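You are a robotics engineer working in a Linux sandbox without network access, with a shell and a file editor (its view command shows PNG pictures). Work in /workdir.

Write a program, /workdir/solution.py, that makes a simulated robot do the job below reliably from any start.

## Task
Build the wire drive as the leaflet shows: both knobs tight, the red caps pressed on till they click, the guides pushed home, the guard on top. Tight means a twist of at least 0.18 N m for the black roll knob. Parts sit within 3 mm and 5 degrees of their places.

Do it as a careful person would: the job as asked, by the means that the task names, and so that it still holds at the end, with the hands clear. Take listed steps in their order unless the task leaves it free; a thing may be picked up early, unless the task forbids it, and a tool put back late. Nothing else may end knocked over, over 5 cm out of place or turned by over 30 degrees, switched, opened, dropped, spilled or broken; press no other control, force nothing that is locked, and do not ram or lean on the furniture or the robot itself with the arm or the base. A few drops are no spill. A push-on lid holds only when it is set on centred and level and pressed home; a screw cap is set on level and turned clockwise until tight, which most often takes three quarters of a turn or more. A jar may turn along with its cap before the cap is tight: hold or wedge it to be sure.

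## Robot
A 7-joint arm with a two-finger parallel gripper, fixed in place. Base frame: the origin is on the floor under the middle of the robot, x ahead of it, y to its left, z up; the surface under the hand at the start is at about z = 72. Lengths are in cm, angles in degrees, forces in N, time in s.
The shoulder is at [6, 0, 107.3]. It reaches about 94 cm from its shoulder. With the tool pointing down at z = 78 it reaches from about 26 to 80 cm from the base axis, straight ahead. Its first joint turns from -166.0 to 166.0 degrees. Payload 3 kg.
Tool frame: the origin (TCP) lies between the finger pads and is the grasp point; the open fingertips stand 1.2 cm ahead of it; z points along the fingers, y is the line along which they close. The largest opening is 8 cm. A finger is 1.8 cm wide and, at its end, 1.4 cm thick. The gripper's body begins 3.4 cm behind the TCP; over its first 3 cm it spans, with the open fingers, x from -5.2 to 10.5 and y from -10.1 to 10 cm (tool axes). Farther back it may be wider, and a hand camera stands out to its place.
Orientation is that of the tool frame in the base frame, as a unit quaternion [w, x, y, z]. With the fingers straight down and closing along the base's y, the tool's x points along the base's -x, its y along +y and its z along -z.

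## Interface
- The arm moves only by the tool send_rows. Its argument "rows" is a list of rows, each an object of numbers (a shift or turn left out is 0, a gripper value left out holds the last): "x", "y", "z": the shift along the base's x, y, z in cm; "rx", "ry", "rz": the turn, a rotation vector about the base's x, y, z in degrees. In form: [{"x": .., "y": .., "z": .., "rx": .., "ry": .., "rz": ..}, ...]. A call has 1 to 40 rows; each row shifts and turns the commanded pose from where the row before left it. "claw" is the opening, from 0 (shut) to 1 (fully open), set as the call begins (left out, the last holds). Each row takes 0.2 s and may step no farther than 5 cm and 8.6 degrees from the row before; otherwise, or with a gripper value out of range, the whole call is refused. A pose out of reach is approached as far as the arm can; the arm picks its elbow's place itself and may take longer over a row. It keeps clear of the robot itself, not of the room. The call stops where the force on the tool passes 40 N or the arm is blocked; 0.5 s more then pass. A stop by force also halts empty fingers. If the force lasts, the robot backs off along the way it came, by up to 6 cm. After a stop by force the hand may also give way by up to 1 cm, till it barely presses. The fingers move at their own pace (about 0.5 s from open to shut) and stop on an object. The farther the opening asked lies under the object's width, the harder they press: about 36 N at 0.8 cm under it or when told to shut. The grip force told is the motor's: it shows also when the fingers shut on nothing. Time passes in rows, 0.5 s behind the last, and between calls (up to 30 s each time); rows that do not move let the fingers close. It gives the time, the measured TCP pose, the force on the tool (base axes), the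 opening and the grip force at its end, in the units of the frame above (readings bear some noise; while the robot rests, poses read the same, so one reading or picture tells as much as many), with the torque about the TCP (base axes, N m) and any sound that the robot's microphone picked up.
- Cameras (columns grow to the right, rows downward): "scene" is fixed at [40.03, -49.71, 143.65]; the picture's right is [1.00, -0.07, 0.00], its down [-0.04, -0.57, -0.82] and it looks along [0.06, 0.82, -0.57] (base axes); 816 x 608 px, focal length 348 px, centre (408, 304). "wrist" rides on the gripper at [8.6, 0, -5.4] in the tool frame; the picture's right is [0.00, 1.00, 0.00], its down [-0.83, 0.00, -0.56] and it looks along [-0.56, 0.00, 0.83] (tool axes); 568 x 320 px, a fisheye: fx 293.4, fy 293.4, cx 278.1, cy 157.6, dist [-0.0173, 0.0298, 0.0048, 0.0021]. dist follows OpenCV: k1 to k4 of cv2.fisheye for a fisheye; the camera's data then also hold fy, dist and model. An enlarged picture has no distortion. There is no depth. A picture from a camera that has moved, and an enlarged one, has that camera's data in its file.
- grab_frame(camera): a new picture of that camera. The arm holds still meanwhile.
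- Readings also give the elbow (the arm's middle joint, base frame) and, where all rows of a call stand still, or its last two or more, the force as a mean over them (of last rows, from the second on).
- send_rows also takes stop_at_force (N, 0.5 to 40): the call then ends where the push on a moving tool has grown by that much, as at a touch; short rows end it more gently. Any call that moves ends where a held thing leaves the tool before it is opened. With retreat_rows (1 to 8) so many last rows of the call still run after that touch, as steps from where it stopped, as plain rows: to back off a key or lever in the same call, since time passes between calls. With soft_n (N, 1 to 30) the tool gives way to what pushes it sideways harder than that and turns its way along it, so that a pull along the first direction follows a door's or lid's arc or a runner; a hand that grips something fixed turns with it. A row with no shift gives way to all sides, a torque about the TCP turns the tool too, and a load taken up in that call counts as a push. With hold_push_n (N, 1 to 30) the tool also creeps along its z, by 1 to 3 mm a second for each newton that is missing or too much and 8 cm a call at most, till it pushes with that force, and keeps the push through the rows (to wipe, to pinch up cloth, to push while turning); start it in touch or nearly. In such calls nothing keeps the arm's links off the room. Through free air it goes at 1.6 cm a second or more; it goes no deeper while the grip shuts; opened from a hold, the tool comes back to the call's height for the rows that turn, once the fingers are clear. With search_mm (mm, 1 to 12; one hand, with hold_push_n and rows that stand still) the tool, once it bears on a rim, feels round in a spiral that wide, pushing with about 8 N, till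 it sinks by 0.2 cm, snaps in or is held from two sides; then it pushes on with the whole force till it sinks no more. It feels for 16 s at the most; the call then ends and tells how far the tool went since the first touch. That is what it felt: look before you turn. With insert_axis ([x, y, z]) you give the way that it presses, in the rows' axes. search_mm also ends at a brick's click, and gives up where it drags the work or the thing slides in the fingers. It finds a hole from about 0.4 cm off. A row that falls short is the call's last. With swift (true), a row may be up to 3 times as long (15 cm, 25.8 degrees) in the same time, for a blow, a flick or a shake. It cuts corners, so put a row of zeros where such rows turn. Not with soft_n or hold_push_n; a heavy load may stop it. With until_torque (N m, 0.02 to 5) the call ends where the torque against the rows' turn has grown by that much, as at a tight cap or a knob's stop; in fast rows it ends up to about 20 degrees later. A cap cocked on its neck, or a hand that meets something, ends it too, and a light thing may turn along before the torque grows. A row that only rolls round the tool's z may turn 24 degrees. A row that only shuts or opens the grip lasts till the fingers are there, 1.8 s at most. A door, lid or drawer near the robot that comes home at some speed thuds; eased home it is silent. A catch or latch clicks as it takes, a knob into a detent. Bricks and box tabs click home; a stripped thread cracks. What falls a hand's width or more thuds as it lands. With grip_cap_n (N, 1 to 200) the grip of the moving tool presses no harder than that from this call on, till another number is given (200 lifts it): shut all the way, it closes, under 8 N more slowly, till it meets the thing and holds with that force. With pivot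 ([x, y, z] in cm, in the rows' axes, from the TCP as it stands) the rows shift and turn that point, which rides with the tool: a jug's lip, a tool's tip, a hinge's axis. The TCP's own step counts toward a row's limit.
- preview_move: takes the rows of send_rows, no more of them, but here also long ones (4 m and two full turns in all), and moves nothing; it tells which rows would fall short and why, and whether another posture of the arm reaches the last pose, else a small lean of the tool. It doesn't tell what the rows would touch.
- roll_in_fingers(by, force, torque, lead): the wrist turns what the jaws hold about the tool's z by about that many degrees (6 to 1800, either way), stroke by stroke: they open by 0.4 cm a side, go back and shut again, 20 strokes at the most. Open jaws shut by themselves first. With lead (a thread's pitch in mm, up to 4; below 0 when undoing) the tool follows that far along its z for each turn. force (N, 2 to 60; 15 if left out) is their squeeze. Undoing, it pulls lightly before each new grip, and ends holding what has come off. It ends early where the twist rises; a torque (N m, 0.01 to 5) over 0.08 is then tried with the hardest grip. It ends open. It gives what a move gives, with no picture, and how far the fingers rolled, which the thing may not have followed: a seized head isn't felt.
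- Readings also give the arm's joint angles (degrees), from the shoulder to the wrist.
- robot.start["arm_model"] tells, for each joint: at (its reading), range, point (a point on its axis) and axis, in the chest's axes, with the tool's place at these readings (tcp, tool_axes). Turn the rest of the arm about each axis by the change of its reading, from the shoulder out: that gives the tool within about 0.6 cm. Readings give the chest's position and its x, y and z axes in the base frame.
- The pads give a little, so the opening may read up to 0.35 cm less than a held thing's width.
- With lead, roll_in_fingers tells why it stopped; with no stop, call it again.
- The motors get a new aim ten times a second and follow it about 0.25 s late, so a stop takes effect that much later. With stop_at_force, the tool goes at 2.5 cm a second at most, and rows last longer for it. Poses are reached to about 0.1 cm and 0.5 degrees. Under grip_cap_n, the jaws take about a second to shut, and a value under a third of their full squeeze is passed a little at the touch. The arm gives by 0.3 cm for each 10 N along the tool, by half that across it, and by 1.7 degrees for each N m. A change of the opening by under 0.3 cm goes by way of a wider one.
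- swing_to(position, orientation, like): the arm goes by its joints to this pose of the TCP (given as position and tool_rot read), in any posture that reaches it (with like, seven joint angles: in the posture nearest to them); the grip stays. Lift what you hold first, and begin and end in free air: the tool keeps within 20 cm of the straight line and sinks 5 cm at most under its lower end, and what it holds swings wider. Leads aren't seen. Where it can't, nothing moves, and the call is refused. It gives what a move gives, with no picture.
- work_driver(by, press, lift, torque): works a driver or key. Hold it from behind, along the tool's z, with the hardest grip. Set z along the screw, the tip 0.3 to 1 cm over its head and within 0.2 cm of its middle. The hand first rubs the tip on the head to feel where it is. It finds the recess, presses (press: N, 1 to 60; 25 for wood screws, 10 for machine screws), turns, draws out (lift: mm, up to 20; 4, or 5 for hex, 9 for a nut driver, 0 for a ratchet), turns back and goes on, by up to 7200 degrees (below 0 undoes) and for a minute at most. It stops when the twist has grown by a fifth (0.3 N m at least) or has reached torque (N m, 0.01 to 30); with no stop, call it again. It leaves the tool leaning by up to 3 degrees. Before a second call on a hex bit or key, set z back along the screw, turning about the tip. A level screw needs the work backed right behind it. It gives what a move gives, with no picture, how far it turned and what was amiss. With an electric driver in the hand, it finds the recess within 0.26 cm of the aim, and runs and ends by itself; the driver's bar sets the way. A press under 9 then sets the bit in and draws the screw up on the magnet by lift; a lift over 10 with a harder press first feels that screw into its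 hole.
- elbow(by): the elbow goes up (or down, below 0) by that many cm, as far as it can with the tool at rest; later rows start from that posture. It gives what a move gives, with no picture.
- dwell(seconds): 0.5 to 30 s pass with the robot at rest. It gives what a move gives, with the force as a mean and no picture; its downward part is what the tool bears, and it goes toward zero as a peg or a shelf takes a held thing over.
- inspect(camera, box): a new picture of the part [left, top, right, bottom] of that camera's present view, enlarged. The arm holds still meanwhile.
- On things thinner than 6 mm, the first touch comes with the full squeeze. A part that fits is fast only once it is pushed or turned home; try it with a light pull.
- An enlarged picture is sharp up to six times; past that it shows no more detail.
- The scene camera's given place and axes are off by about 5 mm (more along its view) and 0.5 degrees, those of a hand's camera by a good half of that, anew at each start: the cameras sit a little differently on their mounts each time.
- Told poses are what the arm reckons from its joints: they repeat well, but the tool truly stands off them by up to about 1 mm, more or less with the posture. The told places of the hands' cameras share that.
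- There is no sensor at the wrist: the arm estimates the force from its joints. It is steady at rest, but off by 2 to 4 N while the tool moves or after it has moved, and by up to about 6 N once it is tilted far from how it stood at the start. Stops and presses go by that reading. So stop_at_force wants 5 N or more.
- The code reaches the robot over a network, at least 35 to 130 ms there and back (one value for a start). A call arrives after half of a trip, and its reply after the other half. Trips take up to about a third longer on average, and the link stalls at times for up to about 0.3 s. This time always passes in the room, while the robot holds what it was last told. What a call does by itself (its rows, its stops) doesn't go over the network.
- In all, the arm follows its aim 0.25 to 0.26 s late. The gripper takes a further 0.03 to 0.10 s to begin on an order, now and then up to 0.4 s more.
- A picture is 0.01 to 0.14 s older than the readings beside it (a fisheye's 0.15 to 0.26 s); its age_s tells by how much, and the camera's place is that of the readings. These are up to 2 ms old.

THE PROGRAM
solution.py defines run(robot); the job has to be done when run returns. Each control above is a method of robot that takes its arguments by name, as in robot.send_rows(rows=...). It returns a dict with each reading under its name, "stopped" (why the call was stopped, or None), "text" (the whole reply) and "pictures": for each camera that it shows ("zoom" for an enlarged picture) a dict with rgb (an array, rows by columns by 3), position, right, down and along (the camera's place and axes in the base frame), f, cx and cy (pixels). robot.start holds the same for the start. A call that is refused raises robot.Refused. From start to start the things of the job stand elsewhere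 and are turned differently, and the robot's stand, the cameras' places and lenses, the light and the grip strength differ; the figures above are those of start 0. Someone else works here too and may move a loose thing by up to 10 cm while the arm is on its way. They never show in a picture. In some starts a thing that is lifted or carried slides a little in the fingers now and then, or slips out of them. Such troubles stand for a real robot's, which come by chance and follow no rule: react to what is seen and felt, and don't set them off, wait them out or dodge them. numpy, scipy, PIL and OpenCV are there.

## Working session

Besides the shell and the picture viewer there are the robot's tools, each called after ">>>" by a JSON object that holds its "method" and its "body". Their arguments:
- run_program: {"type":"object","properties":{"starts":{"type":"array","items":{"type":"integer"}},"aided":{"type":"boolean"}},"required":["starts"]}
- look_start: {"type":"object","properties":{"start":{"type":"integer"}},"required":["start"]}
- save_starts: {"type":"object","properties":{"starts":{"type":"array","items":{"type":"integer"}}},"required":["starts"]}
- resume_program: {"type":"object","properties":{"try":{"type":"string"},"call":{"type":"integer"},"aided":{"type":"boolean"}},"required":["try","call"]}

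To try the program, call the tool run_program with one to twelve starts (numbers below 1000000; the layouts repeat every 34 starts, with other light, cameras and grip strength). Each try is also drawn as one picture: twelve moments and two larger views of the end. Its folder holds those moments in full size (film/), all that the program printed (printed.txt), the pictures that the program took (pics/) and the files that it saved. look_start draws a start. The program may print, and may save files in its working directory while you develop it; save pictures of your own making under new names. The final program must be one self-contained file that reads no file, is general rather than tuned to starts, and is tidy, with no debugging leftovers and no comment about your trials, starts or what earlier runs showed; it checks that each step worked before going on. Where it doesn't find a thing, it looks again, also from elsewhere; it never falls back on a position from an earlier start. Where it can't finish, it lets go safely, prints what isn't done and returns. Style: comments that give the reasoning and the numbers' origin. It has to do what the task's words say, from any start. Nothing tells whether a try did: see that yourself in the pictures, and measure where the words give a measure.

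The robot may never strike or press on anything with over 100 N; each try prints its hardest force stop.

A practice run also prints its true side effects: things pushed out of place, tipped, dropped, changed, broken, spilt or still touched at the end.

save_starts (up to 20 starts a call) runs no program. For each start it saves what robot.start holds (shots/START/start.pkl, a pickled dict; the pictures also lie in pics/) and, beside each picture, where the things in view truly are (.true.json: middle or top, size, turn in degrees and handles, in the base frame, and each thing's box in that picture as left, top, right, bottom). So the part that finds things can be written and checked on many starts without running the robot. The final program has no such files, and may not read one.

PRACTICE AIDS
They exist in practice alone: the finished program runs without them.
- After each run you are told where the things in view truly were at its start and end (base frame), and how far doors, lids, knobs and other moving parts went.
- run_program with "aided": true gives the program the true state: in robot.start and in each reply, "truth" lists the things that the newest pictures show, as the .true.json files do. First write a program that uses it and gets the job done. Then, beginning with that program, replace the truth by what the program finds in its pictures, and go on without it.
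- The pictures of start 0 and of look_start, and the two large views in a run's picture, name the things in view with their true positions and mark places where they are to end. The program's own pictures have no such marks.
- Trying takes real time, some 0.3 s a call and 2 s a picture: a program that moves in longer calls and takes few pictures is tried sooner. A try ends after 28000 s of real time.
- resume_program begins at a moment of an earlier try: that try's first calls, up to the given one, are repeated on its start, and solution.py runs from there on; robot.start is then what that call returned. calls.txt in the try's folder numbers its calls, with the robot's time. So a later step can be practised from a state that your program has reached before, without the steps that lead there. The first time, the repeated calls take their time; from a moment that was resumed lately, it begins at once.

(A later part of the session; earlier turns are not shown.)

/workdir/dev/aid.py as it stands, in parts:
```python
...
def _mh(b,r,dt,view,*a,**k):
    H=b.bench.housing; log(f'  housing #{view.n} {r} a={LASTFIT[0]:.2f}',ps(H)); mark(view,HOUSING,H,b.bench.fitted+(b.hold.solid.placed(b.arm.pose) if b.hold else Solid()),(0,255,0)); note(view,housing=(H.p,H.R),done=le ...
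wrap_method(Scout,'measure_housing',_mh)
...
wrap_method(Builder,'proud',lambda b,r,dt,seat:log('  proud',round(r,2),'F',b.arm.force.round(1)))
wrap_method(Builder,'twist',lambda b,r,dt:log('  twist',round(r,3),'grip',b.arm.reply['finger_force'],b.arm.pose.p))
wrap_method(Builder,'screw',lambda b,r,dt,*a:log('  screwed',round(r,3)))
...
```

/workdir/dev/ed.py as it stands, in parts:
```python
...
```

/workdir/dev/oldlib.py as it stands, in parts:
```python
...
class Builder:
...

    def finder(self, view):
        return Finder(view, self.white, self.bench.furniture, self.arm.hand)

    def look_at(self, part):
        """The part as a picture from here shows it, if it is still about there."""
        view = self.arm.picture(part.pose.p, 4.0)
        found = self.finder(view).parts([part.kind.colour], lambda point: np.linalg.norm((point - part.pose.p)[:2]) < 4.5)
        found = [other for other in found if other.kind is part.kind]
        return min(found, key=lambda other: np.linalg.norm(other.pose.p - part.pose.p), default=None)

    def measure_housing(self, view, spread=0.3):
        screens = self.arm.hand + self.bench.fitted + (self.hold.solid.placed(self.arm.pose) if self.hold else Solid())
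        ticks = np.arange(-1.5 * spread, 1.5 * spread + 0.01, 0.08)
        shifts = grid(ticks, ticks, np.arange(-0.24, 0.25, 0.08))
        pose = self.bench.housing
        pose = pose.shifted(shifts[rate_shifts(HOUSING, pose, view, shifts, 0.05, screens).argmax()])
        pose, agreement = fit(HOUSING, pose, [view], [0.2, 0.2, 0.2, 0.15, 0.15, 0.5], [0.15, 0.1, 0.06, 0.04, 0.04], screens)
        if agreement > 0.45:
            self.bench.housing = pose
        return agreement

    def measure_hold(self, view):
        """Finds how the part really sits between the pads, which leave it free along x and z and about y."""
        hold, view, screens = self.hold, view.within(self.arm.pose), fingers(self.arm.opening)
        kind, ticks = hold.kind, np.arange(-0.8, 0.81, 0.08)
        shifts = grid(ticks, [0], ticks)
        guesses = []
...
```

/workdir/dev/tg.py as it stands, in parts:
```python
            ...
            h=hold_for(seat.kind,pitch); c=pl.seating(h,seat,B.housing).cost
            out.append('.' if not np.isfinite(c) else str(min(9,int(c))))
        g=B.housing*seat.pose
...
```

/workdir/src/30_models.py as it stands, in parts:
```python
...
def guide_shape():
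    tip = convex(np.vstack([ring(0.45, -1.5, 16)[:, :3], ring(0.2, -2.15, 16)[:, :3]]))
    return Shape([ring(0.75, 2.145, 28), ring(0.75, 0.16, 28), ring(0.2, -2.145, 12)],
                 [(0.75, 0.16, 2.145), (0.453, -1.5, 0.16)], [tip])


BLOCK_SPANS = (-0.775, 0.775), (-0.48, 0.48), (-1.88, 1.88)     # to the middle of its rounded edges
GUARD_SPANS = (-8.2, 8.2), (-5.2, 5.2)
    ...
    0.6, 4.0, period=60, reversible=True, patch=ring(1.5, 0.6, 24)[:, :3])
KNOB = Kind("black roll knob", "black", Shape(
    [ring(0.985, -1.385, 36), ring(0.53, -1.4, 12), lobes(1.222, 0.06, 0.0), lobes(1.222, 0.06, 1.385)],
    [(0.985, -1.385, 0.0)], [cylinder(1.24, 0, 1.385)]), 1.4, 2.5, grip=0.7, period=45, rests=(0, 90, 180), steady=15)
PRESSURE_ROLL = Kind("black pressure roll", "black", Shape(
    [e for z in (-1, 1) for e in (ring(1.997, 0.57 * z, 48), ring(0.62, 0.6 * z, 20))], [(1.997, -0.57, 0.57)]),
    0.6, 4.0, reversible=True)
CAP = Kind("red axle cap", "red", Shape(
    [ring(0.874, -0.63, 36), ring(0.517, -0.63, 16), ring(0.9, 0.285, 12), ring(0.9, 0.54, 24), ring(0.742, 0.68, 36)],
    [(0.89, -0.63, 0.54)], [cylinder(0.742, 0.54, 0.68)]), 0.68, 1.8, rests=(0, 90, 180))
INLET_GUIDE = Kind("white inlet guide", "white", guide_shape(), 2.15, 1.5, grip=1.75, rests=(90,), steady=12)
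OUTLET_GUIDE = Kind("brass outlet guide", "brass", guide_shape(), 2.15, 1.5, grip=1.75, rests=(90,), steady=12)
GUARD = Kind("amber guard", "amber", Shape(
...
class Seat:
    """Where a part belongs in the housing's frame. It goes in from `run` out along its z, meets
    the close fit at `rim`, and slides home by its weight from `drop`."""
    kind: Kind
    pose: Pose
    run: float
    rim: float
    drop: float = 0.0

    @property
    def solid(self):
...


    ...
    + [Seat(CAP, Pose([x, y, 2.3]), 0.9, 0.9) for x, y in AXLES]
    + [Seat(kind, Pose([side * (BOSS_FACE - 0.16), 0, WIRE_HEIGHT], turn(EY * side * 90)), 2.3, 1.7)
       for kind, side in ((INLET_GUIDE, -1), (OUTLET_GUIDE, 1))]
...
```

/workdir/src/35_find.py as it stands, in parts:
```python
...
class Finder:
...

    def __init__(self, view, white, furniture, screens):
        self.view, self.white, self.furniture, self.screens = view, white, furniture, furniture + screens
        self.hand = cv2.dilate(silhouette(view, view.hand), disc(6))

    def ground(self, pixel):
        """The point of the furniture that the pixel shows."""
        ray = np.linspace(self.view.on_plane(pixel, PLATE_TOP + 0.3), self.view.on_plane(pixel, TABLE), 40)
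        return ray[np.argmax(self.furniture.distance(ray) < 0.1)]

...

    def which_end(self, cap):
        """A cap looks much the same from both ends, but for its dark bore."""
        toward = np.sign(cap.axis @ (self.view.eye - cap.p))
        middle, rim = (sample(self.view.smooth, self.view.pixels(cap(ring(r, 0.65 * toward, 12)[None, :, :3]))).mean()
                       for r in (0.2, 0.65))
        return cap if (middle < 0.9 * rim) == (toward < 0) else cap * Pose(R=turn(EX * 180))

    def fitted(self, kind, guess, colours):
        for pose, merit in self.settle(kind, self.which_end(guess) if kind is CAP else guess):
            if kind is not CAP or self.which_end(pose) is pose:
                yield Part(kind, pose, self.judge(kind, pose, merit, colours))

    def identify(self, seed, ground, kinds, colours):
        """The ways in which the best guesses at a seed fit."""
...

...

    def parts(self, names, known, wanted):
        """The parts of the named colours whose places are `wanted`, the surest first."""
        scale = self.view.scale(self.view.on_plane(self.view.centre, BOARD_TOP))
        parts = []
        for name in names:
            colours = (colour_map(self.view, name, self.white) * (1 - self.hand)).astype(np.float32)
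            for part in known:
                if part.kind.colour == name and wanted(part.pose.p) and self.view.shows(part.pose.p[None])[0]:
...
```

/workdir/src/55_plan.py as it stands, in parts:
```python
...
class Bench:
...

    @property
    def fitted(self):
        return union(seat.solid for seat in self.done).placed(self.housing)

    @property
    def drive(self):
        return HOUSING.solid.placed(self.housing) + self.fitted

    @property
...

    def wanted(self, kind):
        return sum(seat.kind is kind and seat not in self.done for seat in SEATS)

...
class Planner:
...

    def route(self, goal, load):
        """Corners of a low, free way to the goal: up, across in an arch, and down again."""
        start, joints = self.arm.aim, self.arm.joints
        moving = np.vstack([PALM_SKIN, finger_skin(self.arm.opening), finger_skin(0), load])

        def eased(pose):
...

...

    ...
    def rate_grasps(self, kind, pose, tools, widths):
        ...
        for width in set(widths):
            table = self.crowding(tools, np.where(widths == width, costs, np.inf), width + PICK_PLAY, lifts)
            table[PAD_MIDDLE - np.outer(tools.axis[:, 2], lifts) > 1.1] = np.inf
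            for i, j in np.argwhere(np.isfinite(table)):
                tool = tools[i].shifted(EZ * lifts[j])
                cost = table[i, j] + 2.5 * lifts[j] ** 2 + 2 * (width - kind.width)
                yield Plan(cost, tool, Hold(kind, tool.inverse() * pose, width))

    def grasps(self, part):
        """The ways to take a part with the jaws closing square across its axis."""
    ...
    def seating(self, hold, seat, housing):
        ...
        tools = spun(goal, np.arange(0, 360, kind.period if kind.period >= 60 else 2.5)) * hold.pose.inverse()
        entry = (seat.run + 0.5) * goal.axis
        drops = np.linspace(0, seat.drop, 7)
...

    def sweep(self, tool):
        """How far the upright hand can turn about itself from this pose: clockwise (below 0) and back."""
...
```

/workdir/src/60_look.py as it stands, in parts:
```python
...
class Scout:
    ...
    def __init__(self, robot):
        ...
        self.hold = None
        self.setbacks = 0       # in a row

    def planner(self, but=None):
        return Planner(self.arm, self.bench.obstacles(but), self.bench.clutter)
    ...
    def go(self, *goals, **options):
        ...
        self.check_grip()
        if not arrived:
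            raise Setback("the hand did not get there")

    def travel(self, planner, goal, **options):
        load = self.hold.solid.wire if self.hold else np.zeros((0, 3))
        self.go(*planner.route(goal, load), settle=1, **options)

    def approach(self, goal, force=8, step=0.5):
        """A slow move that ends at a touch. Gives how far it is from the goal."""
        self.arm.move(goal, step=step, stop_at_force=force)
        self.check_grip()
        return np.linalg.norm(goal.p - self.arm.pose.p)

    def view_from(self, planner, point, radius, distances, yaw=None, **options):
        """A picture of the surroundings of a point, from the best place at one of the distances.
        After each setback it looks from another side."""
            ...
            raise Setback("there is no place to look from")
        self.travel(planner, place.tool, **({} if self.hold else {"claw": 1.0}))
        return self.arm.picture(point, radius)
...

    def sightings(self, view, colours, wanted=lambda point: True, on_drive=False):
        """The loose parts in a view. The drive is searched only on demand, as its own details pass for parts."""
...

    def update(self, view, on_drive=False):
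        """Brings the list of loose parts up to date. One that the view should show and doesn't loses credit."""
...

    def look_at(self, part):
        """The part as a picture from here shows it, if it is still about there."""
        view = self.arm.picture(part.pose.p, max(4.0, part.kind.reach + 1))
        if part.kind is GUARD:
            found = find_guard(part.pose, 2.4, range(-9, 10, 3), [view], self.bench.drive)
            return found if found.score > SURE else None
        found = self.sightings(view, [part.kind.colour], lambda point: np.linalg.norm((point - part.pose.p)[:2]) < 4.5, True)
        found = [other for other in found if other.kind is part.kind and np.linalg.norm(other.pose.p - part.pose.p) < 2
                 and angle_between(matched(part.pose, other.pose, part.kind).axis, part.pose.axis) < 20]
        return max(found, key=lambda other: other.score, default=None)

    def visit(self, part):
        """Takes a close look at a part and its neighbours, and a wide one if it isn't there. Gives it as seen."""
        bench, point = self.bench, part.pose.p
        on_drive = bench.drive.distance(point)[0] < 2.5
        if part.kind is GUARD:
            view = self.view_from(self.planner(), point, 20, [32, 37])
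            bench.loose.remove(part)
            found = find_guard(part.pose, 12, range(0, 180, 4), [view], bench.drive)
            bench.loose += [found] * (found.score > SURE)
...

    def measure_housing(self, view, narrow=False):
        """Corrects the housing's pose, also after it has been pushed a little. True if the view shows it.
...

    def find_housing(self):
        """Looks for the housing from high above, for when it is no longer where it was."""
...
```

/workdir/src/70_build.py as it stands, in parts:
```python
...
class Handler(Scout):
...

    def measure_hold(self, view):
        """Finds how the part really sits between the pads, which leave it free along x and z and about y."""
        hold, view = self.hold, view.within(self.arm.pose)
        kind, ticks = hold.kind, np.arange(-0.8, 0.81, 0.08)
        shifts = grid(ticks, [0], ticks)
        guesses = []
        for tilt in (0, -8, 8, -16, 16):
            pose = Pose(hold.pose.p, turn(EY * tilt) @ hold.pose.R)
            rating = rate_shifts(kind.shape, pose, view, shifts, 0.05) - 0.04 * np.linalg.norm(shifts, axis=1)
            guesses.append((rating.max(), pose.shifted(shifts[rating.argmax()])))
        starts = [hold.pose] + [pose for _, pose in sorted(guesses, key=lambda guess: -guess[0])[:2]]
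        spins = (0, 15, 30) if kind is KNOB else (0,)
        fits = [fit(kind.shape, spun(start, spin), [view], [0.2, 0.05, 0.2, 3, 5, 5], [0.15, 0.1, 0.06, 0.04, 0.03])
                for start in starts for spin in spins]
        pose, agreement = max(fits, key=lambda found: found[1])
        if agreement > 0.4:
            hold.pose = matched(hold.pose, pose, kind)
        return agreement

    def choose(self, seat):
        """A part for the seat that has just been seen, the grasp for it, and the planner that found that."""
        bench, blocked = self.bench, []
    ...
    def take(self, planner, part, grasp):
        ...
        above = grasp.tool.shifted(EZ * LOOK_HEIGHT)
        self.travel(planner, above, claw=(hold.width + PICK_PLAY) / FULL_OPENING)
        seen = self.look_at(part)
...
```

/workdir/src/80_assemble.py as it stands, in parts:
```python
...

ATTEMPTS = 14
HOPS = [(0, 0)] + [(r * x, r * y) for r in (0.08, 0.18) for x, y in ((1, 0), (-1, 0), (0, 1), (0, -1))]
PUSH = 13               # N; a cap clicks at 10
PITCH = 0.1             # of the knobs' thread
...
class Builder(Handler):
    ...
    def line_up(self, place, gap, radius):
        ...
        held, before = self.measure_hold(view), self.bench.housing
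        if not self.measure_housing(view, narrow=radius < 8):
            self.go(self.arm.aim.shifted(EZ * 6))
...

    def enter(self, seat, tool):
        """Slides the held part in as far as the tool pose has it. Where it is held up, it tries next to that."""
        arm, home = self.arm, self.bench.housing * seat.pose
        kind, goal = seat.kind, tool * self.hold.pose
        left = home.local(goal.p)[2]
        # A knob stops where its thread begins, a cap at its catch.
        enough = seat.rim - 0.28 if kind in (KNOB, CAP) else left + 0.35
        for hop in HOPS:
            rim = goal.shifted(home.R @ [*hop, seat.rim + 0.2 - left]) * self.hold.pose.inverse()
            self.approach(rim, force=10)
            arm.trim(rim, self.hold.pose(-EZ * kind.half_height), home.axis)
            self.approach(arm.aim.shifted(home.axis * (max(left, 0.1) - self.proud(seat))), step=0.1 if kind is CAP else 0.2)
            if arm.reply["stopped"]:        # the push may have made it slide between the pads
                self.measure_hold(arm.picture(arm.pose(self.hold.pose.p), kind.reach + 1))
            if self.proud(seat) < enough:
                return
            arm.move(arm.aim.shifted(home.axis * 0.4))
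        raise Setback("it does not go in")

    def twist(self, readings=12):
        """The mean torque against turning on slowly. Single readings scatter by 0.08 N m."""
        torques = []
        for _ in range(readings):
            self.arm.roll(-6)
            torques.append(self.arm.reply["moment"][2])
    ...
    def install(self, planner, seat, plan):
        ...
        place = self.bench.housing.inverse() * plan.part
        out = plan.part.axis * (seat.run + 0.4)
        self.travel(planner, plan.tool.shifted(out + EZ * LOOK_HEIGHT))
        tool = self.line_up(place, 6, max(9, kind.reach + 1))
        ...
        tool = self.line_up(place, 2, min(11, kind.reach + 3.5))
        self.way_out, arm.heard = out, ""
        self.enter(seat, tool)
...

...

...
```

View /workdir/v/g.jpg

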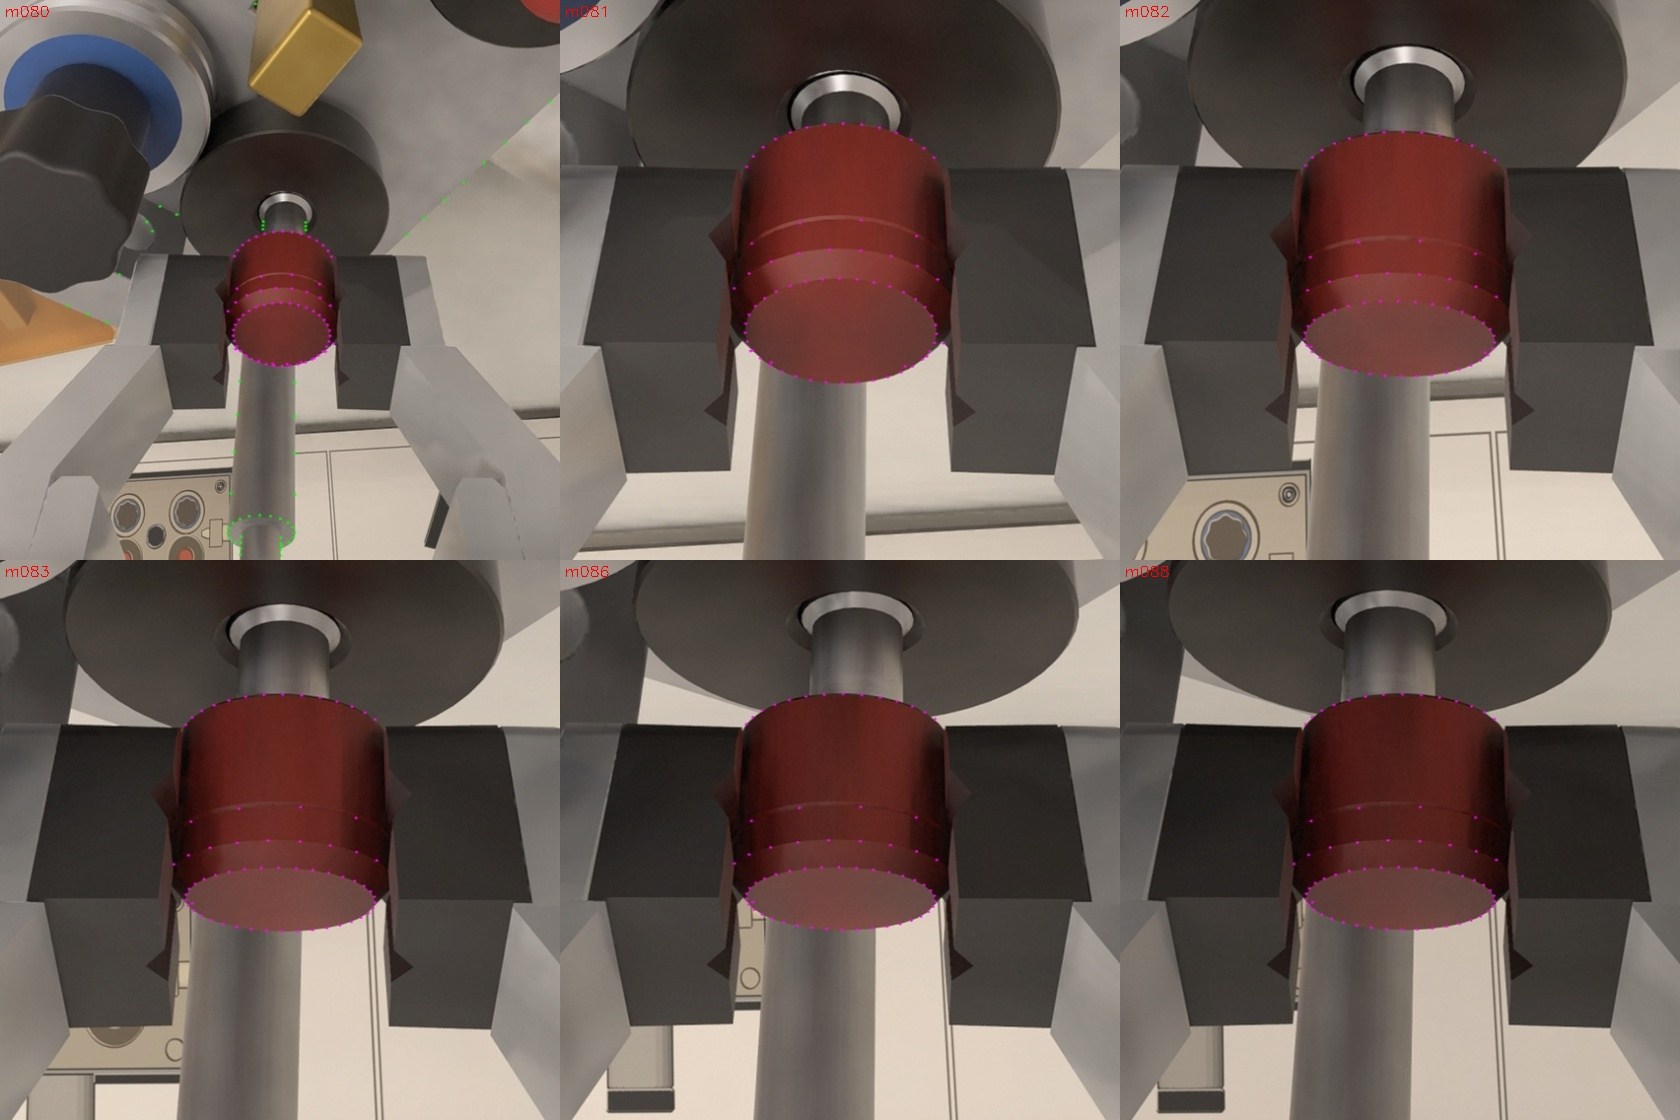

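```bash
cd /workdir; cat > /tmp/e.py <<'E'
from ed import *
# --- bench: fitted rolls as landmarks
cut('src/55_plan.py','    @property\n    def drive_shape','    def wanted','''    @property
    def drive_shape(self):
        """The housing with its fitted parts. Of those only the rolls sit true enough to lend it their edges."""
        rolls = [seat for seat in self.done if seat.kind in (DRIVE_ROLL, PRESSURE_ROLL)]
        return Shape([HOUSING.edges] + [moved_edges(seat.pose, seat.kind.shape.edges) for seat in rolls],
                     HOUSING.walls, [HOUSING.body] + [seat.solid for seat in self.done])

''')
cut('src/60_look.py','    def measure_housing','    def find_housing','''    def measure_housing(self, view, screens, narrow):
        """Corrects the housing's pose, also after it has been pushed a little. True if the view shows it.
        A narrow view tells the distance poorly, so there the height stays as it was."""
        bench, shape = self.bench, self.bench.drive_shape
        ticks = np.arange(-0.48, 0.49, 0.08)
        shifts = grid(ticks, ticks, [0] if narrow else ticks[3:-3])
        pose = bench.housing.shifted(shifts[rate_shifts(shape, bench.housing, view, shifts, 0.05, screens).argmax()])
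        spread = [0.2, 0.2, 0, 0, 0, 0.5] if narrow else [0.2, 0.2, 0.2, 0.15, 0.15, 0.5]
        reaches = [0.15, 0.1, 0.06, 0.04, 0.04]
        pose, agreement = fit(shape, pose, [view], spread, reaches, screens)
        if agreement < SURE:
            pose = find_shape(shape, bench.housing, 2.4, range(-12, 13, 2), [view], screens, step=0.2, play=0.01)[0]
            pose, agreement = fit(shape, pose, [view], spread, reaches, screens)
        if agreement > 0.45:
            bench.housing = pose
        return agreement > 0.45

''')
sub('src/80_assemble.py','self.measure_housing(view, narrow=radius < 8)','self.measure_housing(view, self.hold.solid.placed(self.arm.pose), narrow=radius < 8)')
sub('src/80_assemble.py','self.measure_housing(view, narrow=True)','self.measure_housing(view, seat.solid.placed(self.bench.housing), narrow=True)')
E
PYTHONPATH=/workdir/dev python3 /tmp/e.py; dev/build.sh dev/aid.py; cat > dev/cal.py <<'E'
from off import *
import collections,copy as cp
D=collections.defaultdict(list)
def scaled(shape,k):
    s=cp.copy(shape); s.edges=shape.edges*[k,k,k,1,1,1]; s.walls=[tuple(k*x for x in w) for w in shape.walls]
    s.solid=Solid((np.c_[p[:,:3],p[:,3]*k],w*k) for p,w in shape.solid.pieces); return s
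for run in sys.argv[1:]:
    b=ck(run,'survey1'); V=pickle.load(open(f'/workdir/runs/{run}/views.pkl','rb'))
    wide=None
    for n,d in enumerate(V):
        nt=d['note']
        if 'housing' not in nt: continue
        v=view(run,n); B=b.bench; B.done=SEATS[:nt['done']]; seat=SEATS[nt['done']]; H0=Pose(*nt['housing']); B.housing=H0
        if 'hold' in nt:
            scr=seat.kind.shape.solid.placed(v.tool*Pose(*nt['hold'][1:])); narrow=v.f>500 and wide is not None and wide[0]==n-1
            if narrow: B.housing=wide[1]
            b.measure_housing(v,scr,narrow)
            if narrow: D['narrow-wide old',seat.kind.name].append(((H0.p-wide[2].p)@v.tool.R)); D['narrow-wide new',seat.kind.name].append((B.housing.p-wide[1].p)@v.tool.R)
            else: wide=(n,B.housing,H0)
        elif wide:
            B.housing=Pose([*H0.p[:2],wide[1].p[2]],wide[1].R); b.measure_housing(v,seat.solid.placed(B.housing),True); home=B.housing*seat.pose
            st=[spun(home.shifted(EZ*z),s) for s in ((0,15,30) if seat.kind is KNOB else (0,)) for z in (0,.2)]
            P,a=max((fit(seat.kind.shape,s,[v],[.3,.3,.3,1,1,3],[.15,.1,.05,.04,.04],B.drive) for s in st),key=lambda f:f[1])
            if a>.6: D['seated',seat.kind.name].append((P.p-home.p)@v.tool.R)
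for k in sorted(D): x=np.array(D[k]); print(k,len(x),'median',np.median(x,0),'sd',x.std(0))
E
export OMP_NUM_THREADS=1 OPENBLAS_NUM_THREADS=1; cd dev; time python3 cal.py 021_start68 021_start70 021_start76 021_start77 021_start86
```

```text
('narrow-wide new', 'black pressure roll') 6 median [ 0.005 -0.012 -0.   ] sd [0.026 0.034 0.007]
('narrow-wide new', 'black roll knob') 8 median [-0.024  0.011  0.   ] sd [0.04  0.023 0.001]
('narrow-wide new', 'blue drive roll') 6 median [-0.001  0.029  0.   ] sd [0.023 0.036 0.   ]
('narrow-wide new', 'brass guide block') 6 median [-0.034  0.008  0.001] sd [0.022 0.017 0.   ]
('narrow-wide new', 'brass thrust washer') 9 median [-0.001  0.023  0.   ] sd [0.031 0.019 0.001]
('narrow-wide new', 'red axle cap') 8 median [-0.043  0.038 -0.   ] sd [0.031 0.045 0.002]
('narrow-wide new', 'white inlet guide') 3 median [ 0.001 -0.004 -0.001] sd [0.178 0.04  0.051]
('narrow-wide old', 'black pressure roll') 6 median [ 0.003 -0.013 -0.   ] sd [0.022 0.031 0.005]
('narrow-wide old', 'black roll knob') 8 median [-0.028  0.008  0.   ] sd [0.04  0.027 0.001]
('narrow-wide old', 'blue drive roll') 6 median [-0.     0.031  0.   ] sd [0.023 0.036 0.   ]
('narrow-wide old', 'brass guide block') 6 median [-0.029  0.009  0.001] sd [0.019 0.018 0.   ]
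('narrow-wide old', 'brass thrust washer') 9 median [-0.001  0.023  0.   ] sd [0.033 0.02  0.001]
('narrow-wide old', 'red axle cap') 8 median [-0.044  0.024  0.   ] sd [0.033 0.037 0.002]
('narrow-wide old', 'white inlet guide') 3 median [ 0.007 -0.022 -0.004] sd [0.156 0.044 0.056]
('seated', 'amber guard') 2 median [-0.005 -0.002 -0.013] sd [0.008 0.004 0.023]
('seated', 'black pressure roll') 8 median [0.001 0.003 0.009] sd [0.019 0.021 0.019]
('seated', 'black roll knob') 5 median [-0.076 -0.003  0.096] sd [0.089 0.019 0.14 ]
('seated', 'blue drive roll') 8 median [ 0.018 -0.002 -0.015] sd [0.012 0.007 0.036]
('seated', 'brass guide block') 5 median [ 0.073  0.006 -0.049] sd [0.098 0.011 0.135]
('seated', 'brass outlet guide') 2 median [-0.04   0.003  0.126] sd [0.019 0.042 0.002]
('seated', 'brass thrust washer') 9 median [ 0.038  0.011 -0.019] sd [0.105 0.022 0.141]
('seated', 'red axle cap') 14 median [ 0.111  0.006 -0.282] sd [0.024 0.011 0.085]
('seated', 'white inlet guide') 4 median [-0.057 -0.008  0.127] sd [0.048 0.033 0.041]
real	0m21.173s
user	0m19.826s
sys	0m1.135s
```

```bash
cd /workdir; cat > /tmp/e.py <<'E'
from ed import *
# models
cut('src/30_models.py','KNOB = Kind(','PRESSURE_ROLL = Kind','''KNOB = Kind("black roll knob", "black", Shape(
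    [ring(0.978, -1.376, 36), ring(0.526, -1.39, 12), lobes(1.214, 0.06, 0.0), lobes(1.214, 0.06, 1.376)],
    [(0.978, -1.376, 0.0)], [cylinder(1.23, 0, 1.376)]),
    1.4, 2.5, grip=0.7, period=45, rests=(0, 90, 180), steady=15)
''')
cut('src/30_models.py','CAP = Kind(','INLET_GUIDE = Kind','''CAP = Kind("red axle cap", "red", Shape(
    [ring(0.884, -0.638, 36), ring(0.523, -0.638, 16), ring(0.91, 0.288, 12), ring(0.91, 0.546, 24),
     ring(0.751, 0.688, 36)],
    [(0.9, -0.638, 0.546)], [cylinder(0.751, 0.546, 0.688)]), 0.69, 1.8, rests=(0, 90, 180))
''')
cut('src/30_models.py','    return Shape([ring(0.75, 2.145, 28)','BLOCK_SPANS =','''    return Shape([ring(0.746, 2.135, 28), ring(0.746, 0.16, 28), ring(0.2, -2.135, 12)],
                 [(0.746, 0.16, 2.135), (0.45, -1.5, 0.16)], [tip])


''')
sub('src/30_models.py','ring(0.2, -2.15, 16)[:, :3]','ring(0.2, -2.135, 16)[:, :3]')
sub('src/30_models.py','''the close fit at `rim`, and slides home by its weight from `drop`."""''','''the close fit at `rim`, and may be let go at `drop`: to slide home by its weight, or to be pushed."""''')
sub('src/30_models.py','turn(EY * side * 90)), 2.3, 1.7)','turn(EY * side * 90)), 2.3, 1.7, 1.2)')
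# finder
sub('src/35_find.py','''    def __init__(self, view, white, furniture, screens):
        self.view, self.white, self.furniture, self.screens = view, white, furniture, furniture + screens
        self.hand = cv2.dilate(silhouette(view, view.hand), disc(6))
''','''    def __init__(self, view, white, furniture, screens):
        self.view, self.white, self.furniture, self.screens = view, white, furniture, furniture + screens

    def colours(self, name, settled=Solid()):
        """The colour's map, without the hand and the parts of that colour that have their place."""
        taken = cv2.dilate(silhouette(self.view, self.view.hand + settled), disc(6))
        return np.float32(colour_map(self.view, name, self.white) * (1 - taken))
''')
cut('src/35_find.py','    def which_end','    def identify','''    def which_end(self, cap):
        """A cap looks much the same from both ends, but for its dark bore. Seen from the side, it may be either way."""
        toward = cap.axis @ unit(self.view.eye - cap.p)
        rings = [cap(ring(r, 0.65 * np.sign(toward), 12)[:, :3]) for r in (0.2, 0.65)]
        middle, rim = sample(self.view.smooth, self.view.pixels(np.array(rings))).mean((1, 2))
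        return cap if abs(toward) < 0.2 or (middle < 0.9 * rim) == (toward < 0) else cap * Pose(R=turn(EX * 180))

    def fitted(self, kind, guess, colours):
        for pose, merit in self.settle(kind, self.which_end(guess) if kind is CAP else guess):
            if kind is not CAP or self.which_end(pose) is pose:
                yield Part(kind, pose, self.judge(kind, pose, merit, colours))

''')
sub('src/35_find.py','''    def parts(self, names, known, wanted):
        """The parts of the named colours whose places are `wanted`, the surest first."""
        scale = self.view.scale(self.view.on_plane(self.view.centre, BOARD_TOP))
        parts = []
        for name in names:
            colours = (colour_map(self.view, name, self.white) * (1 - self.hand)).astype(np.float32)
''','''    def parts(self, maps, known, wanted):
        """The parts in the named colour maps whose places are `wanted`, the surest first."""
        scale = self.view.scale(self.view.on_plane(self.view.centre, BOARD_TOP))
        parts = []
        for name, colours in maps.items():
''')
# planner
sub('src/55_plan.py','''    @property
    def fitted(self):
        return union(seat.solid for seat in self.done).placed(self.housing)

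    @property
    def drive(self):
        return HOUSING.solid.placed(self.housing) + self.fitted
''','''    def fitted(self, colour=None):
        return union(seat.solid for seat in self.done if colour in (None, seat.kind.colour)).placed(self.housing)

    @property
    def drive(self):
        return HOUSING.solid.placed(self.housing) + self.fitted()
''')
sub('src/55_plan.py','''    def route(self, goal, load):
        """Corners of a low, free way to the goal: up, across in an arch, and down again."""
        start, joints = self.arm.aim, self.arm.joints
        moving = np.vstack([PALM_SKIN, finger_skin(self.arm.opening), finger_skin(0), load])
''','''    def route(self, goal, load, opening):
        """Corners of a low way to the goal: up, across in an arch, and down again. It is free for the
        fingers as they are, as they will be, and shut, as they are if their load slips out."""
        start, joints = self.arm.aim, self.arm.joints
        moving = np.vstack([PALM_SKIN, load] + [finger_skin(width) for width in {self.arm.opening, opening, 0}])
''')
sub('src/55_plan.py','''            table = self.crowding(tools, np.where(widths == width, costs, np.inf), width + PICK_PLAY, lifts)
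            table[PAD_MIDDLE - np.outer(tools.axis[:, 2], lifts) > 1.1] = np.inf
            for i, j in np.argwhere(np.isfinite(table)):
''','''            table = self.crowding(tools, np.where(widths == width, costs, np.inf), width + PICK_PLAY, lifts)
            table[PAD_MIDDLE - np.outer(tools.axis[:, 2], lifts) > 1.15] = np.inf
            # Shutting, the fingers must not catch on what the part lies on.
            fit = np.isfinite(table).any(1)
            room = self.relief.headroom(tools[fit](finger_skin(width)), 0.1)[0]
            table[fit] += np.where(room[:, None] + lifts < 0.12, np.inf, 0)
            for i, j in np.argwhere(np.isfinite(table)):
''')
cut('src/55_plan.py','        lefts','','') if False else None
cut('src/55_plan.py','        entry = (seat.run + 0.5) * goal.axis','    def sweep','''        entry = (seat.run + 0.4) * goal.axis
        drops, opening = np.linspace(0, seat.drop, 7), hold.width + RELEASE_PLAY
        costs = self.effort(tools, entry, entry + EZ * LOOK_HEIGHT)
        if kind is KNOB:        # the first stroke should be a long one, for the thread to catch
            costs += np.maximum(0, self.arm.joints.solve(tools)[2] + 70) / 40
        if kind in GUIDES:
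            # The palm passes the posts only leaning outwards. Where the arm is too short
            # for that, the guide is put in part of the way.
            costs = np.hstack([self.crowding(tools.shifted(drop * goal.axis), costs + 4 * (drop > 0), opening)
                               for drop in drops])
        else:
            costs = self.crowding(tools, costs, opening, drops)
        costs += 2 * drops
        i, j = np.unravel_index(costs.argmin(), costs.shape)
        return Plan(costs[i, j], tools[i].shifted(goal.axis * drops[j]), hold)

    def pressing(self, seat, housing, run):
        """The best pose and opening of the empty hand in which, coming from `run` out, it touches the part's
        outer end once that is home: with its tips, astride the shaft if there is one, or a guide with their side."""
        home = housing * seat.pose
        if seat.kind in GUIDES:
            R = tool_axes(*grid(housing.yaw + np.array([0, 180]), np.arange(-30, 31, 2)).T)
            touch = 0.7 * R[..., 2] - np.outer(0.9 + 0.6 * abs(R[..., 2] @ home.axis), home.axis)
        else:
            R = tool_axes(np.arange(0, 360, 5))
            touch = 1.2 * R[..., 2]
        tools = Pose(home(EZ * seat.kind.half_height) - touch, R)
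        opening = 1.8 if seat.kind in (WASHER, DRIVE_ROLL, PRESSURE_ROLL) else 0.0
        costs = self.effort(tools, run * home.axis, run * home.axis + EZ * LOOK_HEIGHT)
        costs = self.crowding(tools.shifted(0.1 * home.axis), costs, opening)[:, 0]
        costs += abs(wrap(tool_yaw(R) - tool_yaw(self.arm.aim.R))) / 90
        return Plan(costs.min(), tools[costs.argmin()]), opening

''')
sub('src/55_plan.py','''    pose: Pose
    width: float

    @property
    def solid(self):''','''    pose: Pose
    width: float
    setbacks: int = 0

    @property
    def solid(self):''')
# scout
sub('src/60_look.py','''        self.setbacks = 0       # in a row
''','''        self.setbacks = 0       # in a row
        self.bumped = False     # whether the hand may have pushed the housing
''')
sub('src/60_look.py','''        if not arrived:
            raise Setback("the hand did not get there")

    def travel(self, planner, goal, **options):
        load = self.hold.solid.wire if self.hold else np.zeros((0, 3))
        self.go(*planner.route(goal, load), settle=1, **options)
''','''        if not arrived:
            self.bumped = self.bench.housing is not None
            raise Setback("the hand did not get there")

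    def travel(self, planner, goal, opening=None):
        """Goes to the goal. The fingers take a new opening once the hand has risen clear."""
        if opening is None:
            load = self.hold.solid.wire if self.hold else np.zeros((0, 3))
            self.go(*planner.route(goal, load, self.arm.opening), settle=1)
        else:
            risen, *corners = planner.route(goal, np.zeros((0, 3)), opening)
            if risen.p[2] > self.arm.aim.p[2] + 0.6:
                self.go(risen)
            self.go(risen, *corners, settle=1, claw=opening / FULL_OPENING)
''')
sub('src/60_look.py','self.travel(planner, place.tool, **({} if self.hold else {"claw": 1.0}))','self.travel(planner, place.tool, None if self.hold else FULL_OPENING)')
cut('src/60_look.py','    def sightings','    def update','''    def finder(self, view):
        bench = self.bench
        guard = union(part.solid for part in bench.likeliest(GUARD))
        return Finder(view, self.white, TABLE_TOP + bench.boards + bench.drive, bench.leaflet + guard)

    def sightings(self, view, colours, wanted=lambda point: True, on_drive=False):
        """The loose parts in a view. The drive is searched only on demand, as its own details pass for parts."""
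        bench, finder = self.bench, self.finder(view)
        drive, fitted = bench.drive, bench.fitted()

        def possible(point):
            u, v, _ = bench.table.local(point)
            return abs(u) < 46 and -23 < v < 32 and wanted(point) and (on_drive or drive.distance(point)[0] > 0.15)

        maps = {name: finder.colours(name, bench.fitted(name)) for name in colours}
        parts = [part for part in finder.parts(maps, bench.believed(), possible)
                 if fitted.distance(part.pose.p)[0] > 0.1 and bench.leaflet.distance(part.pose.p)[0] > 0]
        # The rims of the tray and the bin and the drive's dark foot look much like parts.
        for part in parts:
            u, v, _ = bench.table.local(part.pose.p)
            by_foot = part.kind.colour == "black" and drive.distance(part.solid.wire).min() < 0.5
            if abs(u) > 34.5 or abs(v) > 20.5 or by_foot:
                part.score *= 0.75
        return parts

''')
cut('src/60_look.py','    def look_at','    def visit','''    def look_at(self, part):
        """The part as a picture from here shows it, if it is still about there."""
        kind = part.kind
        view = self.arm.picture(part.pose.p, max(4.0, kind.reach + 1))
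        if kind is GUARD:
            found = find_guard(part.pose, 2.4, range(-9, 10, 3), [view], self.bench.drive)
            return found if found.score > SURE else None
        finder = self.finder(view)
        colours = finder.colours(kind.colour)
        found = [other for other in finder.track(part, colours) if other.score > 0.35
                 and angle_between(matched(part.pose, other.pose, kind).axis, part.pose.axis) < 20]
        if found:
            return max(found, key=lambda other: other.score)
        # Half hidden, it can't be fitted. Its place stands if its colour is in whatever shows of it.
        spots = part.pose(0.7 * kind.outline)
        spots = spots[view.shows(spots + EZ * 0.3, finder.screens)]
        return part if len(spots) < 4 or sample(colours, view.pixels(spots[None])).mean() > 0.4 else None

''')
# handler
cut('src/70_build.py','    def measure_hold','    def choose','''    def measure_hold(self, view):
        """Finds how the part really sits between the pads, which leave it free along x and z and about y."""
        hold, view = self.hold, view.within(self.arm.pose)
        kind, ticks = hold.kind, np.arange(-0.8, 0.81, 0.08)
        shifts = grid(ticks, [0], ticks)
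        guesses = []
        for tilt in (0, -8, 8, -16, 16):
            pose = Pose(hold.pose.p, turn(EY * tilt) @ hold.pose.R)
            rating = rate_shifts(kind.shape, pose, view, shifts, 0.05) - 0.04 * np.linalg.norm(shifts, axis=1)
            guesses.append((rating.max(), pose.shifted(shifts[rating.argmax()])))
        starts = [hold.pose] + [pose for _, pose in sorted(guesses, key=lambda guess: -guess[0])[:2]]
        spread = [0.2, 0.02, 0.2, 0.5, 4, 0.5 if kind in (BLOCK, *GUIDES) else 5]
        fits = [fit(kind.shape, spun(start, spin), [view], spread, [0.15, 0.1, 0.06, 0.04, 0.03])
                for start in starts for spin in ((0, 15, 30) if kind is KNOB else (0,))]
        # Seen end on, a part shows few edges and fits them well, so a change of tilt has to pay for itself.
        pose, agreement = max(fits, key=lambda found: found[1] - 0.008 * angle_between(found[0].axis, hold.pose.axis))
        if agreement > 0.4:
            hold.pose = matched(hold.pose, pose, kind)
        return agreement

''')
sub('src/70_build.py','self.travel(planner, above, claw=(hold.width + PICK_PLAY) / FULL_OPENING)','self.travel(planner, above, hold.width + PICK_PLAY)')
# builder
cut('src/80_assemble.py','ATTEMPTS = 14','PUSH = 13','''ATTEMPTS = 20
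# Places tried round the measured one: along the camera's view, where that is the less sure, and across it.
HOPS = [(0, 0), (0.08, 0), (-0.08, 0), (0, 0.06), (0, -0.06), (0, 0), (0.16, 0), (-0.16, 0), (0, 0.13), (0, -0.13),
        (0.25, 0), (-0.25, 0)]
''')
cut('src/80_assemble.py','    def enter','    def twist','''    def enter(self, seat, tool):
        """Slides the held part in as far as the tool pose has it. Where it is held up, it tries next to that."""
        arm, hold, home = self.arm, self.hold, self.bench.housing * seat.pose
        kind, goal, across = seat.kind, tool * hold.pose, tool.R[:, 1]
        left = home.local(goal.p)[2]
        # A knob stops where its thread begins, a cap at its catch.
        enough = seat.rim - 0.28 if kind in (KNOB, CAP) else min(left + 0.35, seat.rim - 0.2)
        for ahead, aside in HOPS:
            hop = ahead * np.cross(across, home.axis) + aside * across
            rim = goal.shifted(hop + home.axis * (seat.rim + 0.2 - left)) * hold.pose.inverse()
            if angle_between(rim.axis, tool.axis) > 6:
                raise Setback("it has tipped in the fingers")
            self.approach(rim, force=10)
            arm.trim(rim, hold.pose(-EZ * kind.half_height), home.axis)
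            deep = arm.aim.shifted(home.axis * (max(left, 0.1) - self.proud(seat)))
            self.approach(deep, step=0.1 if kind is CAP else 0.2)
            if arm.reply["stopped"]:        # the push may have made it slide between the pads
                self.measure_hold(arm.picture(arm.pose(hold.pose.p), kind.reach + 1))
            if self.proud(seat) < enough:
                return
            arm.move(arm.aim.shifted(home.axis * 0.4))
        raise Setback("it does not go in")

''')
sub('src/80_assemble.py','''        out = plan.part.axis * (seat.run + 0.4)
''','''        left = seat.pose.local(place.p)[2]
        out = plan.part.axis * (seat.run + 0.4 - left)
''')
sub('src/80_assemble.py','''        self.way_out, arm.heard = out, ""
        self.enter(seat, tool)
        if kind in GUIDES:
''','''        self.way_out, arm.heard = out, ""
        self.enter(seat, tool)
        if kind in GUIDES and left < 0.1:
''')
sub('src/80_assemble.py','''                home = self.press(planner, seat)
''','''                home = self.press(planner, seat, 0.6 + max(left, pose.p[2] if agreement > SURE else seat.run))
''')
sub('src/80_assemble.py','''    def press(self, planner, seat):
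        """Presses the part home with the fingertips. True if they felt it there, and a cap has clicked."""
        arm, axis = self.arm, (self.bench.housing * seat.pose).axis
        plan, opening = planner.pressing(seat, self.bench.housing)
        if not plan:
            return False
        clear = plan.tool.shifted(axis * (seat.run + 0.3))
        self.travel(planner, clear.shifted(EZ * LOOK_HEIGHT), claw=opening / FULL_OPENING)
''','''    def press(self, planner, seat, run):
        """Presses the part home with the fingertips, from `run` out. True if they felt it there, and a cap has clicked."""
        arm, axis = self.arm, (self.bench.housing * seat.pose).axis
        plan, opening = planner.pressing(seat, self.bench.housing, run)
        if not plan:
            return False
        clear = plan.tool.shifted(axis * run)
        self.travel(planner, clear.shifted(EZ * LOOK_HEIGHT), opening)
''')
sub('src/80_assemble.py','''        if self.hold and self.setbacks % 3 == 2:
            self.let_go()
        if not self.hold:
            self.take(*self.choose(seat))
        planner = self.planner()
        plan = planner.seating(self.hold, seat, self.bench.housing)
        if plan:
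''','''        if self.bumped:
            self.bumped = False
            self.find_housing()
        if self.hold and self.hold.setbacks > 2:
            self.let_go()
        if not self.hold:
            self.take(*self.choose(seat))
        planner = self.planner()
        plan = planner.seating(self.hold, seat, self.bench.housing)
        if plan and self.hold.setbacks < 2:
''')
sub('src/80_assemble.py','''                self.setbacks += 1
''','''                self.setbacks += 1
                if self.hold:
                    self.hold.setbacks += 1
''')
sub('dev/aid.py','HOUSING,H,b.bench.fitted+','b.bench.drive_shape,H,')
sub('dev/aid.py',"wrap_method(Builder,'twist'","""def _en(b,r,dt,seat,tool):
    home=b.bench.housing*seat.pose; tip=(b.arm.pose*b.hold.pose)(-EZ*seat.kind.half_height); d=tip-home.p; y=tool.R[:,1]
    log('  entered',seat.kind.name,'|',round(float(d@np.cross(y,home.axis)),3),round(float(d@y),3))
wrap_method(Builder,'enter',_en)
wrap_method(Builder,'twist'""")
E
PYTHONPATH=/workdir/dev python3 /tmp/e.py; dev/build.sh dev/aid.py; export OMP_NUM_THREADS=1 OPENBLAS_NUM_THREADS=1; cd dev; sed -i 's/str(min(9,int(c)))/"0123456789ABCDEFGHIJ"[min(19,int(c))]/' tg.py; python3 tg.py 1 9 13 15 16 24 26 5 11 | paste - -; python3 cal.py 021_start68 021_start70 021_start76 021_start77 021_start86 | grep seated
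```

```text
 1 11 r=55 out= 172 ........788778...|...111566........	 1 12 r=70 out=  -6 ........7652.....|.....2667........
 9 11 r=63 out=-168 ........999AA.7..|..1111567........	 9 12 r=77 out=  10 .................|.................
13 11 r=60 out=-141 ............CA725|521111567........	13 12 r=72 out=  32 ........7656A....|....CBBBC........
15 11 r=75 out=  21 ........77.......|.......AA........	15 12 r=61 out=-154 ........B.....C9A|A82111567........
16 11 r=69 out=-107 ........986211223|322111567........	16 12 r=74 out=  62 ........7651679B.|.................
24 11 r=78 out= -71 ........677789A..|..A987666........	24 12 r=74 out=  99 ........765111224|BA9633667........
26 11 r=69 out=  16 ........76517....|....93789........	26 12 r=55 out=-160 ........AAA...CB.|.B9111567........
 5 11 r=62 out=  15 ........76511115.|.63333789........	 5 12 r=49 out=-160 ........AAA...B..|..B211567........
11 11 r=63 out=  10 ........7651111..|..2223788........	11 12 r=49 out=-167 ........A99......|...A11567........
('seated', 'amber guard') 2 median [-0.005 -0.002 -0.013] sd [0.008 0.004 0.023]
('seated', 'black pressure roll') 8 median [0.001 0.003 0.009] sd [0.019 0.021 0.018]
('seated', 'black roll knob') 7 median [ 0.002  0.003 -0.007] sd [0.046 0.015 0.048]
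('seated', 'blue drive roll') 8 median [ 0.018 -0.002 -0.015] sd [0.012 0.007 0.036]
('seated', 'brass guide block') 5 median [ 0.073  0.006 -0.049] sd [0.098 0.011 0.135]
('seated', 'brass outlet guide') 2 median [-0.008  0.003  0.073] sd [0.024 0.04  0.001]
('seated', 'brass thrust washer') 9 median [ 0.038  0.011 -0.019] sd [0.105 0.022 0.141]
('seated', 'red axle cap') 14 median [ 0.013  0.003 -0.142] sd [0.024 0.011 0.087]
('seated', 'white inlet guide') 4 median [-0.03  -0.006  0.087] sd [0.051 0.032 0.043]
```

```bash
cd /workdir/dev; export OMP_NUM_THREADS=1 OPENBLAS_NUM_THREADS=1; cat > tg2.py <<'E'
from tg import *
for s in (9,15,24):
    b=truth_builder(s); B=b.bench; B.loose=[]; B.leaflet=Solid(); k=12 if s==9 else 11
    B.done=SEATS[:k]; pl=b.planner(); seat=SEATS[k]
    for grip in (1.75,2.05,2.3,2.5):
      for lift in (0,.3,.45):
        out=[]
        for pitch in list(np.arange(-110,-79,2.5))+[0]+list(np.arange(80,111,2.5)):
            if pitch==0: out.append('|'); continue
            h=hold_for(seat.kind,pitch,grip); h.pose.p[2]+=lift; p=pl.seating(h,seat,B.housing)
            out.append(' . ' if not p else f'{(B.housing*seat.pose).local(p.part.p)[2]:.1f}')
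        if s==9 or grip==1.75: print(s,grip,lift,' '.join(out))
for s in range(34):
    b=truth_builder(s); B=b.bench; B.loose=[]; B.leaflet=Solid(); o=[]
    for k in (9,10,11,12):
        B.done=SEATS[:k]; pl=b.planner()
        for run in ((1.5,) if k<11 else (1.8,2.9)):
            p,_=pl.pressing(SEATS[k],B.housing,run); o.append(round(float(p.cost),1))
    if max(o)>3: print(s,o)
E
python3 tg2.py
```

```text
9 1.75 0  .   .   .   .   .   .   .   .   .   .   .   .   .  |  .   .   .   .   .   .   .   .   .   .   .   .   . 
9 1.75 0.3  .   .   .   .   .   .   .   .   .   .   .   .   .  |  .   .   .   .   .   .   .   .   .   .   .   .   . 
9 1.75 0.45  .   .   .   .   .   .   .  1.2  .   .   .   .   .  |  .   .   .   .   .  1.2  .   .   .   .   .   .   . 
9 2.05 0  .   .   .   .   .  1.2 1.0  .   .   .   .   .   .  |  .   .   .   .   .   .  1.0 1.2  .   .   .   .   . 
9 2.05 0.3  .   .   .   .   .  1.2 1.0  .   .   .   .   .   .  |  .   .   .   .   .   .  1.0 1.2  .   .   .   .   . 
9 2.05 0.45  .   .   .   .   .  1.2 1.0  .   .   .   .   .   .  |  .   .   .   .   .   .  1.0 1.2  .   .   .   .   . 
9 2.3 0  .   .   .   .   .  1.0 1.0  .   .   .   .   .   .  |  .   .   .   .   .   .  1.0 1.0  .   .   .   .   . 
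9 2.3 0.3  .   .   .   .  1.2 1.2 0.8  .   .   .   .   .   .  |  .   .   .   .   .   .  0.8 1.2 1.2  .   .   .   . 
9 2.3 0.45  .   .   .   .  1.2 1.0 0.8  .   .   .   .   .   .  |  .   .   .   .   .   .  0.8 1.0 1.2  .   .   .   . 
9 2.5 0  .   .   .   .  1.2 0.8 0.8  .   .   .   .   .   .  |  .   .   .   .   .   .  0.8 0.8 1.2  .   .   .   . 
9 2.5 0.3  .   .   .  1.2 1.0 1.0 1.2  .   .   .   .   .   .  |  .   .   .   .   .   .  1.2 1.0 1.0 1.2  .   .   . 
9 2.5 0.45  .   .   .  1.2 1.2 0.8 1.0  .   .   .   .   .   .  |  .   .   .   .   .   .  1.0 0.8 1.2 1.2  .   .   . 
15 1.75 0  .   .   .   .   .   .   .  1.2 1.0 0.8 1.0 1.0  .  |  .  1.2 1.0 1.2 1.0 1.2  .   .   .   .   .   .   . 
15 1.75 0.3  .   .   .   .   .   .   .  1.2 1.0 0.8 0.6 1.0  .  |  .  1.0 0.6 0.8 1.0 1.2  .   .   .   .   .   .   . 
15 1.75 0.45  .   .   .   .   .   .   .  1.2 0.8 1.0 0.6 1.0  .  |  .  1.0 0.6 0.8 1.0 1.2  .   .   .   .   .   .   . 
24 1.75 0  .   .   .   .   .   .   .  1.2 1.2 1.0 1.0 0.8 0.6 | 0.6 0.8 1.0 1.0 1.2 1.2  .   .   .   .   .   .   . 
24 1.75 0.3  .   .   .   .   .   .   .  1.2 1.2 1.0 0.8 0.8 0.6 | 0.6 0.4 0.8 1.0 1.2 1.2  .   .   .   .   .   .   . 
24 1.75 0.45  .   .   .   .   .   .   .  1.2 0.8 0.8 0.8 0.2 0.4 | 0.4 0.2 0.8 0.8 0.8 1.2  .   .   .   .   .   .   . 
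9 [0.2, 0.2, 0.6, 0.6, 1.7, inf]
```

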